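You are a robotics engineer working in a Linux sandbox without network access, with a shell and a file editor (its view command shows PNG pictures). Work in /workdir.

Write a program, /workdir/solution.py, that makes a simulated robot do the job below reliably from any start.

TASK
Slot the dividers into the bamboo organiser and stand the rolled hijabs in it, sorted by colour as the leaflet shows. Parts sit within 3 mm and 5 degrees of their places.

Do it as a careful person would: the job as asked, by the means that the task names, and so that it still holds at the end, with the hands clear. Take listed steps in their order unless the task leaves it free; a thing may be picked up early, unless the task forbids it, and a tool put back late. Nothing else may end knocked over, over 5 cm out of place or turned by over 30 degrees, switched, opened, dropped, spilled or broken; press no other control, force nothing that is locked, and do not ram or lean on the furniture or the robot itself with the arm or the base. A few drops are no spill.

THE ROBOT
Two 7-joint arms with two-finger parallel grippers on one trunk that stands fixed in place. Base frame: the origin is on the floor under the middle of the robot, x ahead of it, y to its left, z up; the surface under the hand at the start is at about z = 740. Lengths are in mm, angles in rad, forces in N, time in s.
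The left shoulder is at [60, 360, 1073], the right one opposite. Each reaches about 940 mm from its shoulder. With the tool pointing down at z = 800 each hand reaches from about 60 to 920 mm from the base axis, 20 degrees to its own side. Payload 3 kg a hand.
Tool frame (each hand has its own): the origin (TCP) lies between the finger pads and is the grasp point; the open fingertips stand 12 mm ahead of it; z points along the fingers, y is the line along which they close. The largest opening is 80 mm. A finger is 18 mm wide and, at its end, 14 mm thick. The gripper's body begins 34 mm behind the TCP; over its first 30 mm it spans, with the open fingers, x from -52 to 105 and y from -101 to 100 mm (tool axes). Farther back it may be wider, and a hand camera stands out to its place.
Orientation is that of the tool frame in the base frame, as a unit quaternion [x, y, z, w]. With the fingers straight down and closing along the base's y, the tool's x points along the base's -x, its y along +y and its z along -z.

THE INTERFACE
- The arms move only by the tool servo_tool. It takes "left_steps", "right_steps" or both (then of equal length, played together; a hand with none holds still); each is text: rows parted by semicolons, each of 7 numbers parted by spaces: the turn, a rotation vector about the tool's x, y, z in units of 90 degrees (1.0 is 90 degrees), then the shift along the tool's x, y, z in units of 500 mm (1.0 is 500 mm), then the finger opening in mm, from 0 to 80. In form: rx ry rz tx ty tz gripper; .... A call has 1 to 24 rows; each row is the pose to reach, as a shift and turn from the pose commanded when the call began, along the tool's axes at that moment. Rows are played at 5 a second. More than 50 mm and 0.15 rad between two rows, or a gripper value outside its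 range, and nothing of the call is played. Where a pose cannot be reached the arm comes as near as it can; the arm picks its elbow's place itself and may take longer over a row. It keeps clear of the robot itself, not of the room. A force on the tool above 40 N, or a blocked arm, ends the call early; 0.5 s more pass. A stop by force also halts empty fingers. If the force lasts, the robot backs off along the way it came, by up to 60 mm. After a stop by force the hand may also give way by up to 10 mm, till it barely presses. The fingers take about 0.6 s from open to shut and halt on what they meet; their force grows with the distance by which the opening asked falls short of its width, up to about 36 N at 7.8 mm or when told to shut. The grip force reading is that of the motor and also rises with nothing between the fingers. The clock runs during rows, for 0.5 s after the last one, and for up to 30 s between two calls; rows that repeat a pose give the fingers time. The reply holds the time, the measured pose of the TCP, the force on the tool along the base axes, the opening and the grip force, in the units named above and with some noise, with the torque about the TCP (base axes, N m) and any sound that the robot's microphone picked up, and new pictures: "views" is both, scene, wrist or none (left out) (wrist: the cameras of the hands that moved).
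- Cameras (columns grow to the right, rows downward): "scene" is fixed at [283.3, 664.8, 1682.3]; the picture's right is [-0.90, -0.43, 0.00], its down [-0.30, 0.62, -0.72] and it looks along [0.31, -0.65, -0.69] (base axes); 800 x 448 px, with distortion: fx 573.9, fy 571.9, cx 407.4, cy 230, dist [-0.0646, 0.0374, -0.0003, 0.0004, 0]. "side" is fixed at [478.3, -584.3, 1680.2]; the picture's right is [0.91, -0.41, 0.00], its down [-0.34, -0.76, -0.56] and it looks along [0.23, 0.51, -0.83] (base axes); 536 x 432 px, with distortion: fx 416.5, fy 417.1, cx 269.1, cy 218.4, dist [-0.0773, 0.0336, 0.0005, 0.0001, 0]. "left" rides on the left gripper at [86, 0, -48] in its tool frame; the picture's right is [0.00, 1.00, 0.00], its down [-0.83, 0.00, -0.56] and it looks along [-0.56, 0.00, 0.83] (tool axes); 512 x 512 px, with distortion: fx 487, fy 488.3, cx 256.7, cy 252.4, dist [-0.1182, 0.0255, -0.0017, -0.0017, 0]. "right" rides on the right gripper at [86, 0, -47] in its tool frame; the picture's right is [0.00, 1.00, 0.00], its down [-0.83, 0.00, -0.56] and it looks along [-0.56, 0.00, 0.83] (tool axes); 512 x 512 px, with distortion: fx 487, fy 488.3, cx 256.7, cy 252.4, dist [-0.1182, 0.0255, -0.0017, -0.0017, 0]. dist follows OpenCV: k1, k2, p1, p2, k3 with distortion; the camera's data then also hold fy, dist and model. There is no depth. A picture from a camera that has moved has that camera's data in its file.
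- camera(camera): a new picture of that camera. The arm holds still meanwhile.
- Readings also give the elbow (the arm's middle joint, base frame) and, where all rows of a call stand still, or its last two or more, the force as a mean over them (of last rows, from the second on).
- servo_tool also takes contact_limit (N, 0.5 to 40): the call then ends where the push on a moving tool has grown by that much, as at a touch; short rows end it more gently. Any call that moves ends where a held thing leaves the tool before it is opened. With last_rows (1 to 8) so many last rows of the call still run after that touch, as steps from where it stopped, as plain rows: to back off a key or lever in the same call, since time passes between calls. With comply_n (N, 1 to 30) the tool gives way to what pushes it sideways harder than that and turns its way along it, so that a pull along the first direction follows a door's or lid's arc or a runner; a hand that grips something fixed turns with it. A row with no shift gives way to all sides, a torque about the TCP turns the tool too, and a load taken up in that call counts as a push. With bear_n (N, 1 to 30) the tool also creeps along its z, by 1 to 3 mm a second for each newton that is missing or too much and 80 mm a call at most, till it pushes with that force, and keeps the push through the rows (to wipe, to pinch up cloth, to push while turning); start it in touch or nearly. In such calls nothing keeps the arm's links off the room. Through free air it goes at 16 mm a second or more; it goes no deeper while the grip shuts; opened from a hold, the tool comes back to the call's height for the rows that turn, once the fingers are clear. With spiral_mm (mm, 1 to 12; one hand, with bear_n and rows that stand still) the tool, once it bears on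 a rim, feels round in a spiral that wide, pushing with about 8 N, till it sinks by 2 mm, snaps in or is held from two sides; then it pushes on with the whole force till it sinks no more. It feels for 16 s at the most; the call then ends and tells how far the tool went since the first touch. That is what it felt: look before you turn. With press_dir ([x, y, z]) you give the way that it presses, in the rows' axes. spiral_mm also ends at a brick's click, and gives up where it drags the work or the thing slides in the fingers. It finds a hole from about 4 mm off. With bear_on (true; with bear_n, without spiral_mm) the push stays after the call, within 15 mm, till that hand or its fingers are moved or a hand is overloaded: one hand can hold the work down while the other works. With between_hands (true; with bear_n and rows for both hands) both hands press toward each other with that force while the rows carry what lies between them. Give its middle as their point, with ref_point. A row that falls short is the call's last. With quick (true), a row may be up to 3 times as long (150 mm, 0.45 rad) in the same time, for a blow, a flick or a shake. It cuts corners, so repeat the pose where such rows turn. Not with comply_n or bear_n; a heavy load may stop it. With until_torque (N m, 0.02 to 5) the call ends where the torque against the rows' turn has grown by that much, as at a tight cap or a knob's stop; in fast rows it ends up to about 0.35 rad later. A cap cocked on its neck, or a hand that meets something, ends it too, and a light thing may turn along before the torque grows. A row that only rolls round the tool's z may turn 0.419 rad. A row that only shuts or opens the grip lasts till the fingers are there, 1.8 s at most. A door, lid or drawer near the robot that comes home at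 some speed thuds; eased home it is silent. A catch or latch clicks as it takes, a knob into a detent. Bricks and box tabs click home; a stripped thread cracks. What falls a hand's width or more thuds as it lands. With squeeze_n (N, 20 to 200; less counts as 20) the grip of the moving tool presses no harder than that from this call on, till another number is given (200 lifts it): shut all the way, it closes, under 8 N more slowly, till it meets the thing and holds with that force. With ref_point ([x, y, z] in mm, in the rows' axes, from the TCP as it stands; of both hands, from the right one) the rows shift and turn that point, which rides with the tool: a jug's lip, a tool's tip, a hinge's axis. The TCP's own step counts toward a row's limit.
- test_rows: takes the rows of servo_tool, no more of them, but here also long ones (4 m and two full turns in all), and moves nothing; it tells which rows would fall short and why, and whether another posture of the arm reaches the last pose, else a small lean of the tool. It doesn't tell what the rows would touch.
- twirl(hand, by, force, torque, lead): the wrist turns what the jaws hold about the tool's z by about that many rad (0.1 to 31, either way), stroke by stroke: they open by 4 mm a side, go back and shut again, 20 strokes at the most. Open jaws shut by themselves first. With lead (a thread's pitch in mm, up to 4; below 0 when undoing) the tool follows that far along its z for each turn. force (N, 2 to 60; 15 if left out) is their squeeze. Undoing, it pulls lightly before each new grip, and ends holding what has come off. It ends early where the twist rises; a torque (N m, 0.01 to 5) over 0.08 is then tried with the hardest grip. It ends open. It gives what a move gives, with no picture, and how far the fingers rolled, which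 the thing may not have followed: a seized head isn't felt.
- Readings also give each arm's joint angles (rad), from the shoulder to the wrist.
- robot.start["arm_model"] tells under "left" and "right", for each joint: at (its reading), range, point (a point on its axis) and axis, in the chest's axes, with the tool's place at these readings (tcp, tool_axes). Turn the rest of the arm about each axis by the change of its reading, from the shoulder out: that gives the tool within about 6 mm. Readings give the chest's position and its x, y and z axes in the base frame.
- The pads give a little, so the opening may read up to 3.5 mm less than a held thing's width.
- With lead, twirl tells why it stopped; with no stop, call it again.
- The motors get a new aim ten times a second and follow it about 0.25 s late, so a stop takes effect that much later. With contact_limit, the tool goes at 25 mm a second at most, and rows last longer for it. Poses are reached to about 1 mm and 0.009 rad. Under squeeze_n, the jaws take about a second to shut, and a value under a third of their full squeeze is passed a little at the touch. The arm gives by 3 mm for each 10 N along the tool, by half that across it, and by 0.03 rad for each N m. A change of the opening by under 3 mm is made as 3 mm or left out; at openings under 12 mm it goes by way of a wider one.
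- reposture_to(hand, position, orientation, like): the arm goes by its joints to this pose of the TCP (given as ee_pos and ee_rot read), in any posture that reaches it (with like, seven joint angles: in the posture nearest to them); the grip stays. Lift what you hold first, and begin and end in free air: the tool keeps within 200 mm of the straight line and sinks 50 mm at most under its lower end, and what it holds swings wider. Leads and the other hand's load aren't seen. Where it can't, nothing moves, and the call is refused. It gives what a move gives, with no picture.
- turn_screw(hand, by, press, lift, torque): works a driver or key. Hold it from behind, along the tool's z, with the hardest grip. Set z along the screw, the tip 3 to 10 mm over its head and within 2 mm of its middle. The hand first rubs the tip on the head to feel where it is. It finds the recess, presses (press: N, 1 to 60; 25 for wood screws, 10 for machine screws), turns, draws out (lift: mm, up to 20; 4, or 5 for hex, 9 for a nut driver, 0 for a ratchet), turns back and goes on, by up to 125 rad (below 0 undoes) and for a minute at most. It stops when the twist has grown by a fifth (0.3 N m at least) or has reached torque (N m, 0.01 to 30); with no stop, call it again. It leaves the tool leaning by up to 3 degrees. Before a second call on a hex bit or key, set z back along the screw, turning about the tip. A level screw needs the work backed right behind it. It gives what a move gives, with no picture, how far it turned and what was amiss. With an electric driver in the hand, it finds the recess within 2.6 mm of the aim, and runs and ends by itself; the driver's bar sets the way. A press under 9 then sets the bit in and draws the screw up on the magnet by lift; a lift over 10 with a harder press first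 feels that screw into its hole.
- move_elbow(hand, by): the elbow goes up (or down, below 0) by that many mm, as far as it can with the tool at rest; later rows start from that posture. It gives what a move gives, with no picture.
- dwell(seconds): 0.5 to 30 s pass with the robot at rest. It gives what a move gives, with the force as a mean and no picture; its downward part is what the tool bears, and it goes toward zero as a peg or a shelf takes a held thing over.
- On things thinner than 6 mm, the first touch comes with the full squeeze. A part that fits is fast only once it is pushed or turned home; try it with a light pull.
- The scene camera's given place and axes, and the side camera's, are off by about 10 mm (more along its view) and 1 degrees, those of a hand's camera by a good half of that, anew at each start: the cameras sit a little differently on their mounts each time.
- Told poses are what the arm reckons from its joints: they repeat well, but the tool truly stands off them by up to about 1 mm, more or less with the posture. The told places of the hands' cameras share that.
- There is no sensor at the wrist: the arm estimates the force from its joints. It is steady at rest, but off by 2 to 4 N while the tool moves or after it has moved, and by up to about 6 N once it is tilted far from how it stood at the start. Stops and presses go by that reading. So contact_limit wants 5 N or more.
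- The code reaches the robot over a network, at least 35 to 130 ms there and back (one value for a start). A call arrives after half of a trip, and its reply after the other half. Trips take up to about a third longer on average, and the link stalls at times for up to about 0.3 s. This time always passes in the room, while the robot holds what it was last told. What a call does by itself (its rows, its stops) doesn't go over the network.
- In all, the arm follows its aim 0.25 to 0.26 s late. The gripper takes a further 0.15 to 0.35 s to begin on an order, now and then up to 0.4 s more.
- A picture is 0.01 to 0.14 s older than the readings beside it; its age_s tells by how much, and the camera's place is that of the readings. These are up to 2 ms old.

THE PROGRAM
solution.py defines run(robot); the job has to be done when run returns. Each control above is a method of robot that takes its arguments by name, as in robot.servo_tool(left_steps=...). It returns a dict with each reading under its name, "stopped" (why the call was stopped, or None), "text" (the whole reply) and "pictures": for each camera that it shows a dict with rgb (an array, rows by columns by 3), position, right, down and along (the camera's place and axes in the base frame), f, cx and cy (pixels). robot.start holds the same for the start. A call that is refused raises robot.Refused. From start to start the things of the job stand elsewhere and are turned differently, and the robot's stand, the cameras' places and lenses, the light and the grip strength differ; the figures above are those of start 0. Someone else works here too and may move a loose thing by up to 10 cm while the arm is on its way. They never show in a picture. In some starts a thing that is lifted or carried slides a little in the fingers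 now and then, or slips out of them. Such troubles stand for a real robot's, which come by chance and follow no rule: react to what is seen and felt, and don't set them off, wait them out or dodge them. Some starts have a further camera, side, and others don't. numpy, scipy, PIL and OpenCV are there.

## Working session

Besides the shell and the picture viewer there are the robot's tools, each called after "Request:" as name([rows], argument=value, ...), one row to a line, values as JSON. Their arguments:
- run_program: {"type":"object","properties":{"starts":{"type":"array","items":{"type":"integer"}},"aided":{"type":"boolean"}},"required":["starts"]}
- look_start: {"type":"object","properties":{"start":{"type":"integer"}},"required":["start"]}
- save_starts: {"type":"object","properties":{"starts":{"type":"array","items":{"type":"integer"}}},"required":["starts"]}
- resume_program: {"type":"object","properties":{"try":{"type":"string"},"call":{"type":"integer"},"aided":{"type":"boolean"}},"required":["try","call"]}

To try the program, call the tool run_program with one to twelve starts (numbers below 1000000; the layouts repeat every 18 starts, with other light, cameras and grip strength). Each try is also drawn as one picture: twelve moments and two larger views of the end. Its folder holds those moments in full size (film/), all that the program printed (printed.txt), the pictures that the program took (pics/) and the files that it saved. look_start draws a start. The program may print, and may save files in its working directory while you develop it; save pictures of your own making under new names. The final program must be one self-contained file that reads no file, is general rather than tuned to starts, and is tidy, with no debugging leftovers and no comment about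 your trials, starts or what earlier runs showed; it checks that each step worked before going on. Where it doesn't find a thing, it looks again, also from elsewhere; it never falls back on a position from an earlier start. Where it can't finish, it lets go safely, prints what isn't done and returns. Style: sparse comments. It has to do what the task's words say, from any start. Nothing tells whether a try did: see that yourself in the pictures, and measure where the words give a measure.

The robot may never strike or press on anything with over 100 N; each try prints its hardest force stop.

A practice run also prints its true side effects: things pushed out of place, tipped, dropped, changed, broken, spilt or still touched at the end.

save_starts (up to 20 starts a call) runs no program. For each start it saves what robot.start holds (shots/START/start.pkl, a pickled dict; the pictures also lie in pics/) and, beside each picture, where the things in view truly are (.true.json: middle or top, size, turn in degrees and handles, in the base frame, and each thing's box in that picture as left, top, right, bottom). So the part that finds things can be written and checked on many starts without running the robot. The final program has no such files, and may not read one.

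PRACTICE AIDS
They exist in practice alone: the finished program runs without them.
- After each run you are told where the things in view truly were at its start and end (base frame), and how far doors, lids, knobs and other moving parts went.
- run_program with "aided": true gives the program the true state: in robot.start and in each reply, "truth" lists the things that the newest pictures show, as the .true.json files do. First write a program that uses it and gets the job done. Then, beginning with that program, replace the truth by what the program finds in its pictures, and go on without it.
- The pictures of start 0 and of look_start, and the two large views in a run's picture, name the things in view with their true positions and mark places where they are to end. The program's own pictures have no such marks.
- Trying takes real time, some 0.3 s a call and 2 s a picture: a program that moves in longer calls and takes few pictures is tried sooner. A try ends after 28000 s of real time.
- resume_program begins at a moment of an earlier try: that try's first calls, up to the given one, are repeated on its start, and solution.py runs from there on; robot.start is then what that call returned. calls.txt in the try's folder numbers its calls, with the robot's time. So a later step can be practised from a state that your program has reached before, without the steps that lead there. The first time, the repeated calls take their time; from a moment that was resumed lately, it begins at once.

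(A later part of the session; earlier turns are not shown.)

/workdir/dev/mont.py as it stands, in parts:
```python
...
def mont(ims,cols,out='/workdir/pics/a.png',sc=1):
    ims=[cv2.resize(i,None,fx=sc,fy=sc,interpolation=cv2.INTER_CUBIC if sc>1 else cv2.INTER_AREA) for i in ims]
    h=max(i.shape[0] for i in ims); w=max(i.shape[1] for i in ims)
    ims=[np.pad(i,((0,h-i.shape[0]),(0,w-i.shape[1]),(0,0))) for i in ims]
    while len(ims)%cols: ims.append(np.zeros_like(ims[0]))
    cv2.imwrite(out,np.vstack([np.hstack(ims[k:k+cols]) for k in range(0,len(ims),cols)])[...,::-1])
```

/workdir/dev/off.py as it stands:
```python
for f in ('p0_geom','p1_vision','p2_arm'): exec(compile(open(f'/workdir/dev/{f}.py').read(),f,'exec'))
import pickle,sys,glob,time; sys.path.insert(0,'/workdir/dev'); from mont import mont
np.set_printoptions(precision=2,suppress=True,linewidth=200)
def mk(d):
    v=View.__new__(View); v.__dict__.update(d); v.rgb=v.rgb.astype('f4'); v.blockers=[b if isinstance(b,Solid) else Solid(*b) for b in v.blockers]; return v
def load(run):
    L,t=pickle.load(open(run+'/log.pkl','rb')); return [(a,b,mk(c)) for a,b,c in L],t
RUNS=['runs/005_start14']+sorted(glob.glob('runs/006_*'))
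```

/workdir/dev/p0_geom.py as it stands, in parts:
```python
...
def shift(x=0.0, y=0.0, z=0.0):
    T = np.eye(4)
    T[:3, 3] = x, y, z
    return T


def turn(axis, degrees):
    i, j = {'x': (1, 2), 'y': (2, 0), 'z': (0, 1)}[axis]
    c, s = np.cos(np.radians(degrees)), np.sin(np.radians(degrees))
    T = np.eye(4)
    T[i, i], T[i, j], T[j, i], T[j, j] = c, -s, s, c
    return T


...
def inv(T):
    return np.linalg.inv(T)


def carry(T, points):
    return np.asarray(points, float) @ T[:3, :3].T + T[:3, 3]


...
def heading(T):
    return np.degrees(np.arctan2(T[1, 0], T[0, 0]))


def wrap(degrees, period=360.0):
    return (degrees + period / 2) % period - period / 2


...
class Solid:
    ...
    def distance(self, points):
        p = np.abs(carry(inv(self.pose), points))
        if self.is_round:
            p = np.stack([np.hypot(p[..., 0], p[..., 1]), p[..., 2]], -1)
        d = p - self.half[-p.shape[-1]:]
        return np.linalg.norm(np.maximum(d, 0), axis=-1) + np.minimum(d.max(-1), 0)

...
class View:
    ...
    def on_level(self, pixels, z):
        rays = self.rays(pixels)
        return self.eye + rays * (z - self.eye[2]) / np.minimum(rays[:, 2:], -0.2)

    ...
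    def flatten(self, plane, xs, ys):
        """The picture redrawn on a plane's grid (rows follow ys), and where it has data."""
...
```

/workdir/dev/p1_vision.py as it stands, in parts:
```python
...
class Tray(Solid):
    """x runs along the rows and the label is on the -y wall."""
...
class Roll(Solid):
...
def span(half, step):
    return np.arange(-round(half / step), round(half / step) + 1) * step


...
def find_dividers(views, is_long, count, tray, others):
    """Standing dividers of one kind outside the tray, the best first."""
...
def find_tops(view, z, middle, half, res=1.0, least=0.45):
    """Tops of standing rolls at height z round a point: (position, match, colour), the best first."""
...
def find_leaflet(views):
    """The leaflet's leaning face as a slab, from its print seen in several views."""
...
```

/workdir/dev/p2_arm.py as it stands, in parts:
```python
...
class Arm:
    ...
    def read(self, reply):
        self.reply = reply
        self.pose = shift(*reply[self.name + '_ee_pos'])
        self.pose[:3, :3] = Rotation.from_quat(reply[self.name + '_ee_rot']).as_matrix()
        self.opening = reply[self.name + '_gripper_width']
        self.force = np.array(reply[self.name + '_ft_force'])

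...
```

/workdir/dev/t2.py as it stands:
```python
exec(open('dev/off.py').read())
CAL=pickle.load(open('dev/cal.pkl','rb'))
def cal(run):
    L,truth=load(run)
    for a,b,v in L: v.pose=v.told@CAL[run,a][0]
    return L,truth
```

View /workdir/pics/a.png

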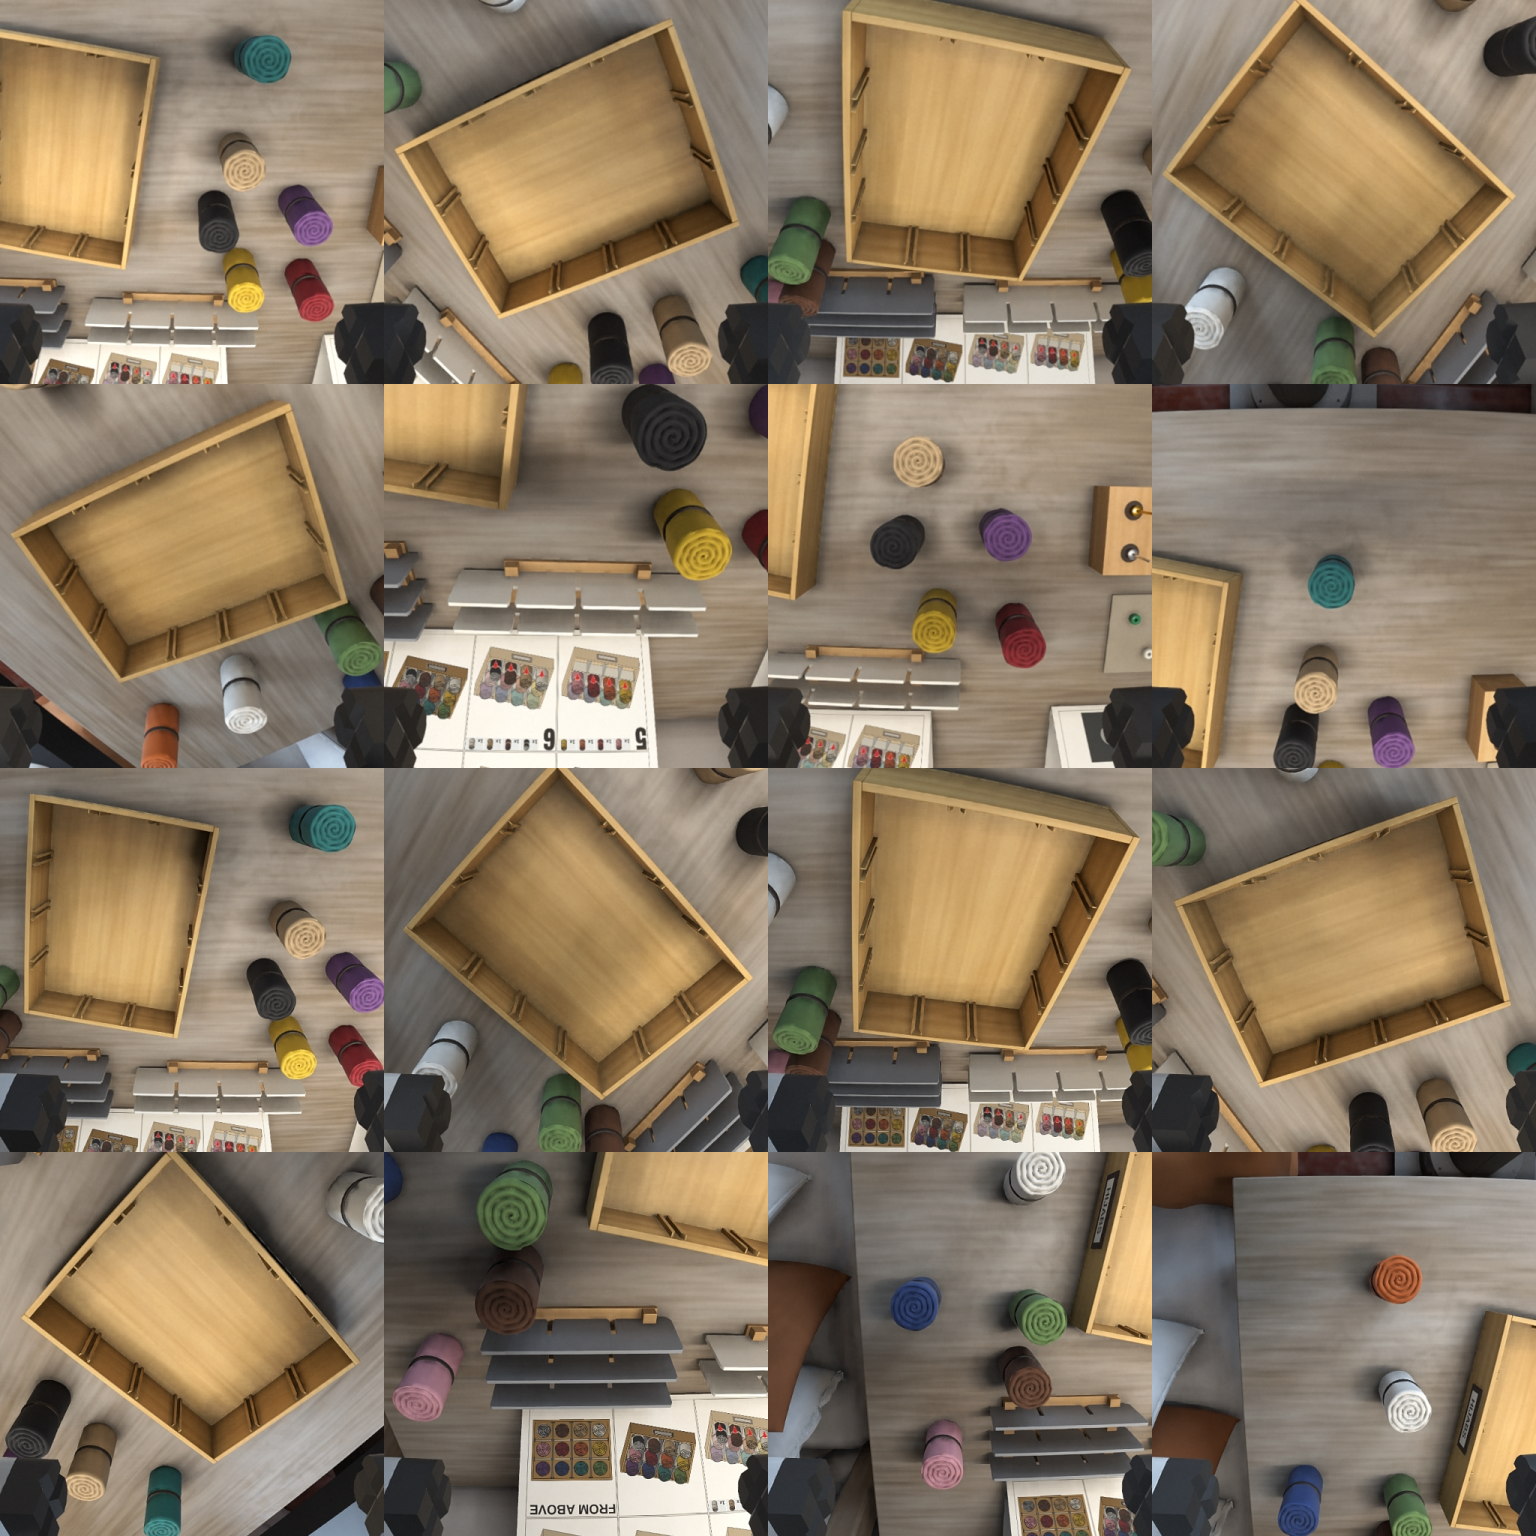

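```bash
cd /workdir; cat > dev/t3.py <<'E'
exec(open('dev/t2.py').read())
OUT={}
for run in RUNS:
    L,truth=cal(run); R=np.array([t['centre'][:2] for t in truth if t['name']=='rolled hijab'])
    det=[]; t0=time.time()
    for a,b,v in L:
        c=v.on_level([(256,256)],832)[0]
        for p,m,col in find_tops(v,832,c,260,least=0.33): det.append((p,m,col,a,b,v))
    cl=[]
    for d in sorted(det,key=lambda d:-d[1]):
        for c in cl:
            if np.linalg.norm(c[0][0]-d[0])<20: c.append(d);break
        else: cl.append([d])
    errs=[]
    for c in cl:
        for d in c:
            e=d[0][:2]-R; k=np.linalg.norm(e,axis=1).argmin()
            if np.linalg.norm(e[k])<20: errs.append((np.linalg.norm(e[k]),d[1]))
    errs=np.array(errs)
    print(run[5:],len(cl),np.array([c[0][1] for c in cl]),[len(c) for c in cl],'err med/max',np.median(errs[:,0]).round(1),errs[:,0].max().round(1),errs[errs[:,1]>.5,0].max().round(1),round(time.time()-t0,1))
    OUT[run]=[[(d[0],d[1],d[2],d[3],d[4],[k for k in range(len(L)) if L[k][2] is d[5]][0]) for d in c] for c in cl]
pickle.dump(OUT,open('dev/tops.pkl','wb'))
E
python3 dev/t3.py
cat > dev/t4.py <<'E'
exec(open('dev/t2.py').read())
TOPS=pickle.load(open('dev/tops.pkl','rb'))
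for run in RUNS:
    L,truth=cal(run); rolls=[Roll(shift(*c[0][0][:2],786)) for c in TOPS[run][:12]]
    tray=Tray(CAL[run,'left'][1])
    for name,is_long,n in (('long divider',True,2),('short divider',False,3)):
        t0=time.time()
        vs=[v for a,b,v in L if b=='rack']
        D=find_dividers(vs,is_long,n,tray,rolls)
        T=[t for t in truth if t['name']==name]
        s=''
        for d in D[:n+2]:
            t=min(T,key=lambda t:np.linalg.norm(d.at-t['centre']))
            e=carry(inv(shift(*t['centre'])@turn('z',t['yaw'])),d.at)
            s+=' | %.2f %.2f (%.1f %.1f %.1f)'%(d.score,d.share,e[0],e[1],wrap(heading(d.pose)-t['yaw'],180))
        print(run[9:],name[:4],s,round(time.time()-t0,1))
    t0=time.time(); lf=find_leaflet([v for a,b,v in L if b in('rack','roll','find')])
    if lf is None: print('no leaflet')
    else:
        f=lf.pose@shift(-50); print('leaflet',f[:3,3],heading(f).round(1),np.degrees(np.arccos(f[2,2])).round(1),round(time.time()-t0,1),'gap to far dividers',[lf.distance(np.array(t['centre'])+[0,0,-35]).round(0) for t in truth if 'divider' in t['name']])
E
python3 dev/t4.py
```

```text
005_start14 12 [0.83 0.82 0.81 0.81 0.8  0.79 0.78 0.77 0.76 0.76 0.75 0.75] [3, 4, 4, 2, 3, 2, 4, 5, 2, 1, 4, 2] err med/max 1.2 2.9 2.9 2.0
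006_start10 12 [0.85 0.83 0.82 0.81 0.8  0.8  0.78 0.76 0.75 0.74 0.73 0.72] [4, 7, 1, 2, 2, 1, 2, 3, 3, 2, 1, 1] err med/max 1.4 2.6 2.6 2.0
006_start11 12 [0.86 0.85 0.82 0.81 0.8  0.8  0.78 0.77 0.77 0.76 0.74 0.73] [8, 2, 4, 2, 4, 2, 3, 1, 7, 2, 2, 2] err med/max 1.6 5.0 3.8 2.0
006_start16 12 [0.86 0.85 0.84 0.79 0.78 0.77 0.77 0.76 0.76 0.76 0.76 0.75] [5, 3, 8, 1, 1, 5, 3, 4, 3, 2, 1, 1] err med/max 1.5 3.5 2.3 2.0
006_start17 12 [0.85 0.83 0.81 0.79 0.79 0.79 0.79 0.78 0.77 0.77 0.75 0.7 ] [5, 5, 1, 2, 2, 3, 5, 2, 1, 1, 1, 5] err med/max 1.3 2.3 2.3 2.0
006_start2 12 [0.84 0.83 0.82 0.82 0.82 0.81 0.81 0.78 0.77 0.76 0.75 0.75] [3, 3, 2, 5, 3, 2, 1, 3, 6, 4, 1, 1] err med/max 1.7 2.9 2.9 1.9
006_start3 12 [0.84 0.82 0.82 0.81 0.8  0.79 0.79 0.79 0.76 0.74 0.73 0.71] [3, 4, 2, 5, 2, 2, 2, 1, 1, 1, 3, 1] err med/max 1.6 3.1 3.1 2.0
006_start7 12 [0.85 0.83 0.83 0.8  0.8  0.79 0.78 0.78 0.78 0.78 0.76 0.75] [4, 4, 2, 1, 3, 1, 2, 3, 3, 3, 4, 1] err med/max 2.2 3.1 3.1 2.0
006_start8 12 [0.83 0.82 0.81 0.79 0.79 0.78 0.78 0.74 0.73 0.73 0.73 0.67] [5, 4, 8, 2, 2, 1, 3, 2, 6, 1, 1, 7] err med/max 1.1 2.6 2.6 2.0
006_start9 12 [0.85 0.84 0.83 0.8  0.8  0.79 0.78 0.78 0.78 0.75 0.75 0.74] [4, 1, 7, 1, 3, 1, 1, 2, 4, 4, 4, 2] err med/max 1.5 5.7 2.3 2.1
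start14 long  | 0.47 0.97 (-0.3 -0.2 0.3) | 0.37 0.90 (0.0 -0.2 0.4) | 0.41 0.63 (291.2 19.3 2.0) | 0.45 0.54 (261.2 18.4 1.8) 1.2
start14 shor  | 0.57 0.98 (-0.8 -0.8 0.0) | 0.55 0.99 (-0.8 -0.8 -0.0) | 0.46 0.95 (-0.7 -0.9 -0.0) | 0.49 0.81 (-232.6 -11.2 -2.0) | 0.33 0.81 (-295.5 -9.3 -1.7) 1.1
leaflet [895.11   0.   740.  ] 0.1 29.7 0.4 gap to far dividers [np.float64(68.0), np.float64(37.0), np.float64(90.0), np.float64(59.0), np.float64(29.0)]
start10 long  | 0.44 0.94 (0.1 1.9 -0.2) | 0.41 0.91 (0.3 1.8 -0.2) | 0.42 0.56 (270.3 -7.9 -0.1) | 0.39 0.52 (258.2 -7.9 0.0) 1.0
start10 shor  | 0.52 0.92 (0.7 -1.3 -0.1) | 0.49 0.96 (0.7 -1.3 -0.1) | 0.44 0.80 (-205.1 8.4 -0.2) | 0.33 0.75 (-202.9 4.4 -0.1) | 0.40 0.61 (-186.1 -14.1 3.5) 1.0
leaflet [898.19   0.   740.  ] -0.2 30.8 0.5 gap to far dividers [np.float64(70.0), np.float64(40.0), np.float64(86.0), np.float64(56.0), np.float64(26.0)]
start11 long  | 0.43 0.87 (-0.0 1.0 0.1) | 0.36 0.81 (0.2 1.2 0.1) | 0.38 0.56 (194.4 4.7 2.1) | 0.34 0.54 (191.2 0.0 2.2) 1.2
start11 shor  | 0.50 0.90 (2.9 0.0 -0.0) | 0.40 0.77 (-289.4 4.2 -1.8) | 0.35 0.76 (-288.2 4.3 -1.8) | 0.31 0.80 (5.0 -4.5 0.2) | 0.37 0.63 (2.6 1.9 -1.6) 1.2
leaflet [843.66   0.   740.  ] 0.3 31.2 0.4 gap to far dividers [np.float64(55.0), np.float64(25.0), np.float64(88.0), np.float64(58.0), np.float64(28.0)]
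start16 long  | 0.49 0.87 (0.2 1.5 -0.6) | 0.44 0.90 (0.6 0.8 -0.6) | 0.40 0.65 (278.6 -42.3 -11.0) | 0.34 0.57 (219.8 0.4 -10.9) 1.2
start16 shor  | 0.51 0.95 (-1.3 -0.4 -0.0) | 0.47 0.96 (-1.2 -0.5 0.0) | 0.51 0.76 (-220.0 -4.8 10.3) | 0.45 0.77 (-226.4 -5.4 10.2) | 0.35 0.60 (-47.9 -4.7 -0.0) 1.1
leaflet [846.28   0.   740.  ] 0.5 29.8 0.5 gap to far dividers [np.float64(69.0), np.float64(39.0), np.float64(91.0), np.float64(61.0), np.float64(31.0)]
start17 long  | 0.47 0.79 (1.1 1.0 0.2) | 0.42 0.82 (1.7 1.9 0.2) | 0.41 0.56 (258.3 -22.2 -6.0) | 0.38 0.54 (276.9 -59.5 -6.0) 1.2
start17 shor  | 0.52 0.92 (0.7 -0.2 0.0) | 0.50 0.95 (0.7 -0.2 0.0) | 0.47 0.77 (-216.9 -0.6 6.0) | 0.36 0.98 (0.5 -0.2 -0.2) | 0.41 0.66 (-219.7 -0.5 6.2) 1.1
leaflet [897.16   0.   740.  ] -0.6 29.4 0.4 gap to far dividers [np.float64(66.0), np.float64(36.0), np.float64(90.0), np.float64(59.0), np.float64(29.0)]
start2 long  | 0.43 0.92 (-0.3 -0.5 0.4) | 0.38 0.86 (0.0 -0.6 0.4) | 0.42 0.59 (301.3 -10.8 -1.1) | 0.40 0.47 (288.0 -45.6 -1.0) 1.1
start2 shor  | 0.53 0.88 (-1.2 0.6 -0.1) | 0.49 0.86 (-1.1 0.5 -0.0) | 0.39 0.96 (-1.2 0.5 -0.1) | 0.45 0.72 (-237.1 6.3 1.4) | 0.40 0.79 (-236.4 6.4 1.7) 1.2
leaflet [846.74   0.   740.  ] -0.0 29.2 0.4 gap to far dividers [np.float64(56.0), np.float64(25.0), np.float64(91.0), np.float64(61.0), np.float64(30.0)]
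start3 long  | 0.43 0.97 (1.0 0.7 0.1) | 0.36 0.91 (1.1 0.5 0.0) | 0.40 0.68 (350.4 -8.9 -2.0) | 0.38 0.51 (252.7 -9.6 -2.0) 1.1
start3 shor  | 0.52 0.97 (-0.5 -1.6 -0.0) | 0.45 0.94 (-0.5 -1.7 -0.0) | 0.44 0.81 (-285.9 -3.0 2.0) | 0.35 0.95 (-0.4 -1.7 -0.0) | 0.38 0.75 (-351.8 -5.5 2.0) 1.1
leaflet [890.94   0.   740.  ] -2.4 31.5 0.4 gap to far dividers [np.float64(66.0), np.float64(36.0), np.float64(80.0), np.float64(51.0), np.float64(21.0)]
start7 long  | 0.45 0.92 (-0.9 -1.9 -0.0) | 0.33 0.85 (-0.3 -2.1 0.1) | 0.40 0.67 (361.8 -6.7 1.5) | 0.36 0.50 (310.8 -8.1 1.4) 1.2
start7 shor  | 0.51 1.00 (-2.6 0.0 0.5) | 0.51 0.96 (-2.4 -0.1 0.5) | 0.45 0.72 (-301.5 10.8 -0.9) | 0.37 0.75 (-364.8 11.6 -1.2) | 0.38 0.60 (-33.6 -0.5 0.4) 1.2
leaflet [843.57   0.   740.  ] 0.1 29.8 0.4 gap to far dividers [np.float64(71.0), np.float64(40.0), np.float64(93.0), np.float64(62.0), np.float64(32.0)]
start8 long  | 0.48 0.87 (0.0 0.4 0.1) | 0.36 0.85 (0.6 0.0 0.0) | 0.49 0.55 (262.6 5.6 7.0) | 0.40 0.62 (290.7 44.2 7.0) 1.2
start8 shor  | 0.57 0.90 (2.1 0.6 -0.1) | 0.57 0.86 (2.2 0.7 -0.1) | 0.53 0.79 (-233.7 -11.7 -6.8) | 0.50 0.81 (2.5 0.5 0.1) | 0.36 0.76 (-229.1 -12.2 -6.9) 1.2
leaflet [901.46   0.   740.  ] 3.2 29.8 0.4 gap to far dividers [np.float64(64.0), np.float64(34.0), np.float64(100.0), np.float64(70.0), np.float64(39.0)]
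start9 long  | 0.44 0.88 (2.3 -0.7 -0.2) | 0.40 0.85 (2.2 -0.7 -0.1) | 0.42 0.60 (278.2 2.7 -1.0) | 0.38 0.67 (214.2 3.9 -1.1) 1.2
start9 shor  | 0.53 0.92 (0.2 1.5 0.0) | 0.48 0.96 (0.2 1.4 -0.0) | 0.35 0.97 (0.3 1.5 0.0) | 0.46 0.72 (-210.2 -5.9 1.0) | 0.41 0.74 (-275.9 -7.1 1.0) 1.2
leaflet [896.43   0.   740.  ] 1.5 30.6 0.5 gap to far dividers [np.float64(62.0), np.float64(32.0), np.float64(92.0), np.float64(62.0), np.float64(32.0)]
```

```bash
cd /workdir; cat > dev/t5.py <<'E'
exec(open('dev/t2.py').read())
TOPS=pickle.load(open('dev/tops.pkl','rb'))
NOM=dict(green=(80,130,65),teal=(35,120,120),blue=(50,75,140),purple=(115,75,140),yellow=(200,165,40),orange=(190,90,40),red=(150,35,45),pink=(205,140,160),white=(215,215,210),tan=(195,160,115),brown=(80,52,40),black=(45,43,43))
names=list(NOM)
def feat(c):
    l=np.log(np.array(c,float)+8); m=l.mean(-1,keepdims=True); return np.concatenate([l-m,m*.5],-1)
N=feat(list(NOM.values())); ALL={n:[] for n in names}; rows=[]
for run in RUNS:
    L,truth=cal(run); C=TOPS[run]
    F=np.array([np.median([feat(d[2]) for d in c],0) for c in C])
    F0=F-(F.mean(0)-N.mean(0))
    cost=((F0[:,None]-N[None])**2).sum(-1); r,k=linear_sum_assignment(cost)
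    row=[None]*12
    for i,j in zip(r,k):
        for d in C[i]: ALL[names[j]].append((run,d[3],d[5],d[2]))
        d=C[i][0]; row[j]=L[d[5]][2].flatten(shift(*d[0]),span(30,1),span(30,1))[0].astype('u1')
    rows+=row
mont(rows,12,sc=1.5)
R=np.array([np.mean([feat(a[3]) for a in ALL[n]],0) for n in names])
for n,r in zip(names,R):
    f=np.array([feat(a[3]) for a in ALL[n]]); print(n,np.median([a[3] for a in ALL[n]],0).round(),len(f),r,f.std(0),np.abs(f-r).max(0), 'wrong',sum(((R-x)**2).sum(1).argmin()!=names.index(n) for x in f))
pickle.dump(ALL,open('dev/col.pkl','wb'))
E
python3 dev/t5.py
```

```text
green [ 90. 108.  65.] 51 [ 0.02  0.21 -0.23  2.27] [0.03 0.01 0.04 0.08] [0.07 0.03 0.06 0.18] wrong 0
teal [49. 99. 97.] 38 [-0.42  0.21  0.21  2.23] [0.04 0.01 0.05 0.12] [0.08 0.04 0.09 0.22] wrong 0
blue [46. 59. 89.] 21 [-0.28 -0.07  0.35  2.11] [0.03 0.01 0.03 0.07] [0.06 0.02 0.05 0.13] wrong 0
purple [100.  67. 103.] 23 [ 0.09 -0.25  0.16  2.3 ] [0.04 0.01 0.05 0.08] [0.07 0.02 0.09 0.16] wrong 0
yellow [184. 147.  52.] 37 [ 0.46  0.27 -0.73  2.39] [0.05 0.02 0.06 0.11] [0.09 0.04 0.12 0.21] wrong 0
orange [120.  61.  33.] 10 [ 0.58 -0.03 -0.55  2.15] [0.03 0.01 0.03 0.07] [0.06 0.02 0.05 0.13] wrong 0
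red [119.  44.  49.] 14 [ 0.59 -0.32 -0.26  2.11] [0.05 0.01 0.05 0.11] [0.08 0.03 0.09 0.22] wrong 0
pink [142.  95.  98.] 13 [ 0.22 -0.14 -0.08  2.39] [0.02 0.01 0.03 0.11] [0.04 0.02 0.04 0.18] wrong 0
white [177. 173. 164.] 29 [ 0.03  0.01 -0.04  2.59] [0.03 0.01 0.03 0.07] [0.06 0.02 0.06 0.14] wrong 0
tan [167. 144. 110.] 24 [ 0.2   0.03 -0.23  2.46] [0.04 0.01 0.04 0.1 ] [0.08 0.03 0.09 0.21] wrong 1
brown [87. 60. 43.] 35 [ 0.31 -0.03 -0.28  2.08] [0.03 0.01 0.03 0.11] [0.06 0.03 0.06 0.19] wrong 0
black [49. 47. 46.] 47 [ 0.01 -0.01 -0.01  2.  ] [0.04 0.01 0.05 0.09] [0.08 0.03 0.09 0.23] wrong 0
```

View /workdir/pics/a.png

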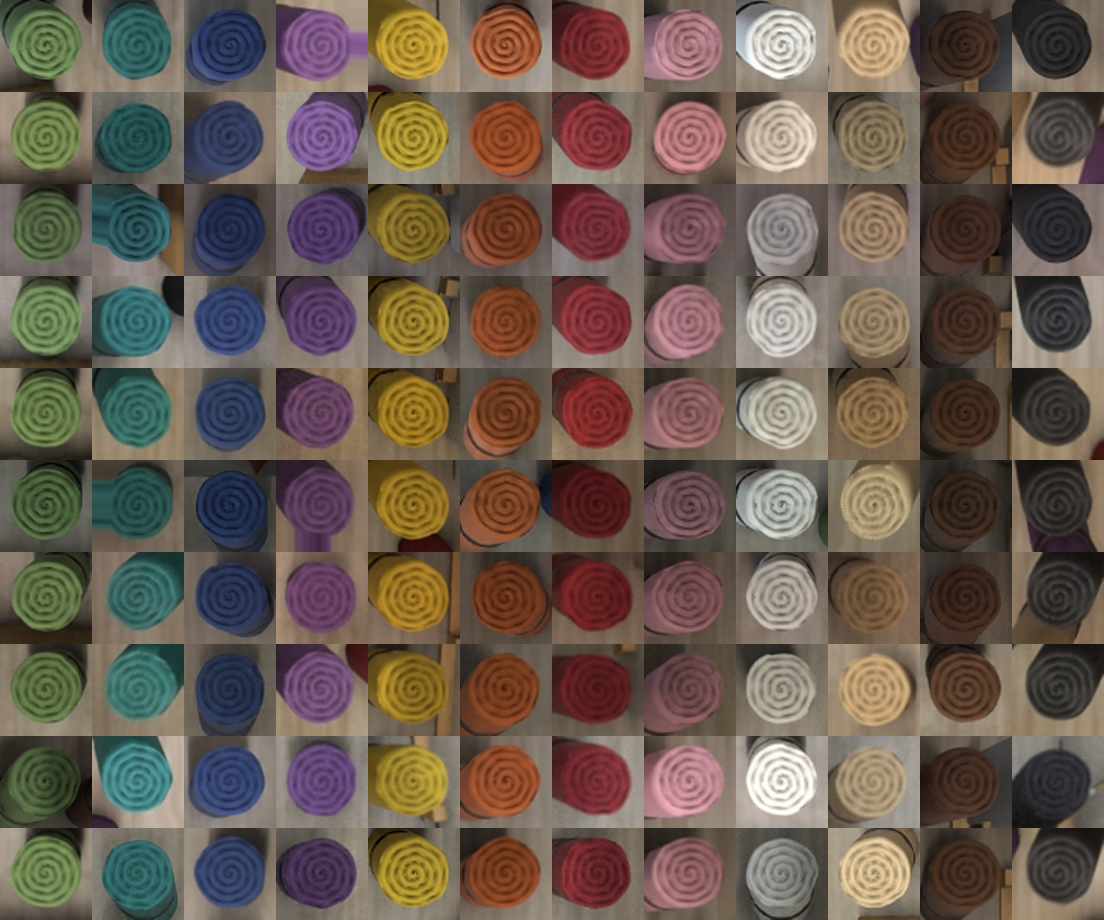

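```bash
cd /workdir; cat > dev/t6.py <<'E'
exec(open('dev/t2.py').read())
TOPS=pickle.load(open('dev/tops.pkl','rb')); A=[];B=[]; ims=[]
for run in RUNS:
    L,truth=cal(run); R=[t for t in truth if t['name']=='rolled hijab']
    for arm in ('left','right'):
        E=[]
        for c in TOPS[run]:
            for d in c:
                t=min(R,key=lambda t:np.linalg.norm(d[0][:2]-t['centre'][:2]))
                e=d[0][:2]-t['centre'][:2]
                if np.linalg.norm(e)<10 and d[3]==arm and d[1]>.55: E.append((e,t['yaw']))
        m=np.mean([e for e,y in E],0); tt=[t for t in truth if t['name']=='bamboo organiser'][0]
        print(run[9:],arm,m,np.std([e for e,y in E],0),'tray',(CAL[run,arm][1][:3,3]-(shift(*tt['centre'])@turn('z',tt['yaw'])@shift(0,1,0))[:3,3])[:2])
        for e,y in E: A.append(carry(turn('z',-y),[*(e-m),0])[:2])
    lf=find_leaflet([v for a,b,v in L if b in('rack','roll','find')]); f=lf.pose@shift(-50)@turn('z',-90)@turn('x',90)
    best=max([v for a,b,v in L if b=='rack'],key=lambda v:v.flatten(f,np.arange(-100,330,2.),np.arange(100,0,-2.))[1][:,100:].sum())
    ims.append(best.flatten(f,np.arange(-100,330,.6),np.arange(110,0,-.6))[0].astype('u1'))
print(np.mean(A,0),np.std(A,0))
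mont(ims,2)
E
python3 dev/t6.py
```

```text
start14 left [-0.17  0.45] [0.21 0.35] tray [-0.05 -0.3 ]
start14 right [-0.92  1.73] [0.59 0.43] tray [-1.04  0.48]
start10 left [1.52 0.21] [0.48 0.4 ] tray [1.21 0.21]
start10 right [-1.44  0.29] [0.42 0.4 ] tray [-2.11  0.14]
start11 left [1.33 0.19] [0.38 0.47] tray [ 1.09 -0.26]
start11 right [-0.22 -1.99] [0.85 0.6 ] tray [ 0.18 -2.93]
start16 left [ 1.14 -0.57] [0.36 0.42] tray [ 1.  -0.6]
start16 right [-0.44  1.54] [0.39 0.61] tray [-0.47  1.2 ]
start17 left [ 1.36 -0.78] [0.41 0.38] tray [ 1.38 -0.95]
start17 right [-0.6   0.12] [0.33 0.51] tray [-0.43 -0.56]
start2 left [-0.47  1.07] [0.52 0.33] tray [-0.95  0.81]
start2 right [0.03 2.26] [0.35 0.46] tray [0.27 1.79]
start3 left [ 0.48 -1.  ] [0.64 0.31] tray [ 0.21 -1.68]
start3 right [-1.54  1.53] [0.49 0.53] tray [-1.54  0.11]
start7 left [-1.77 -0.4 ] [0.66 0.64] tray [-2.29 -0.07]
start7 right [-0.58  2.41] [0.33 0.44] tray [-1.1   1.65]
start8 left [0.62 0.04] [0.45 0.34] tray [0.49 0.52]
start8 right [ 0.44 -1.59] [0.35 0.5 ] tray [ 0.49 -1.51]
start9 left [-0.42 -1.51] [0.67 0.34] tray [-1.05 -1.65]
start9 right [0.87 0.86] [0.37 0.46] tray [0.97 0.56]
[-0.04 -0.16] [0.45 0.47]
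```

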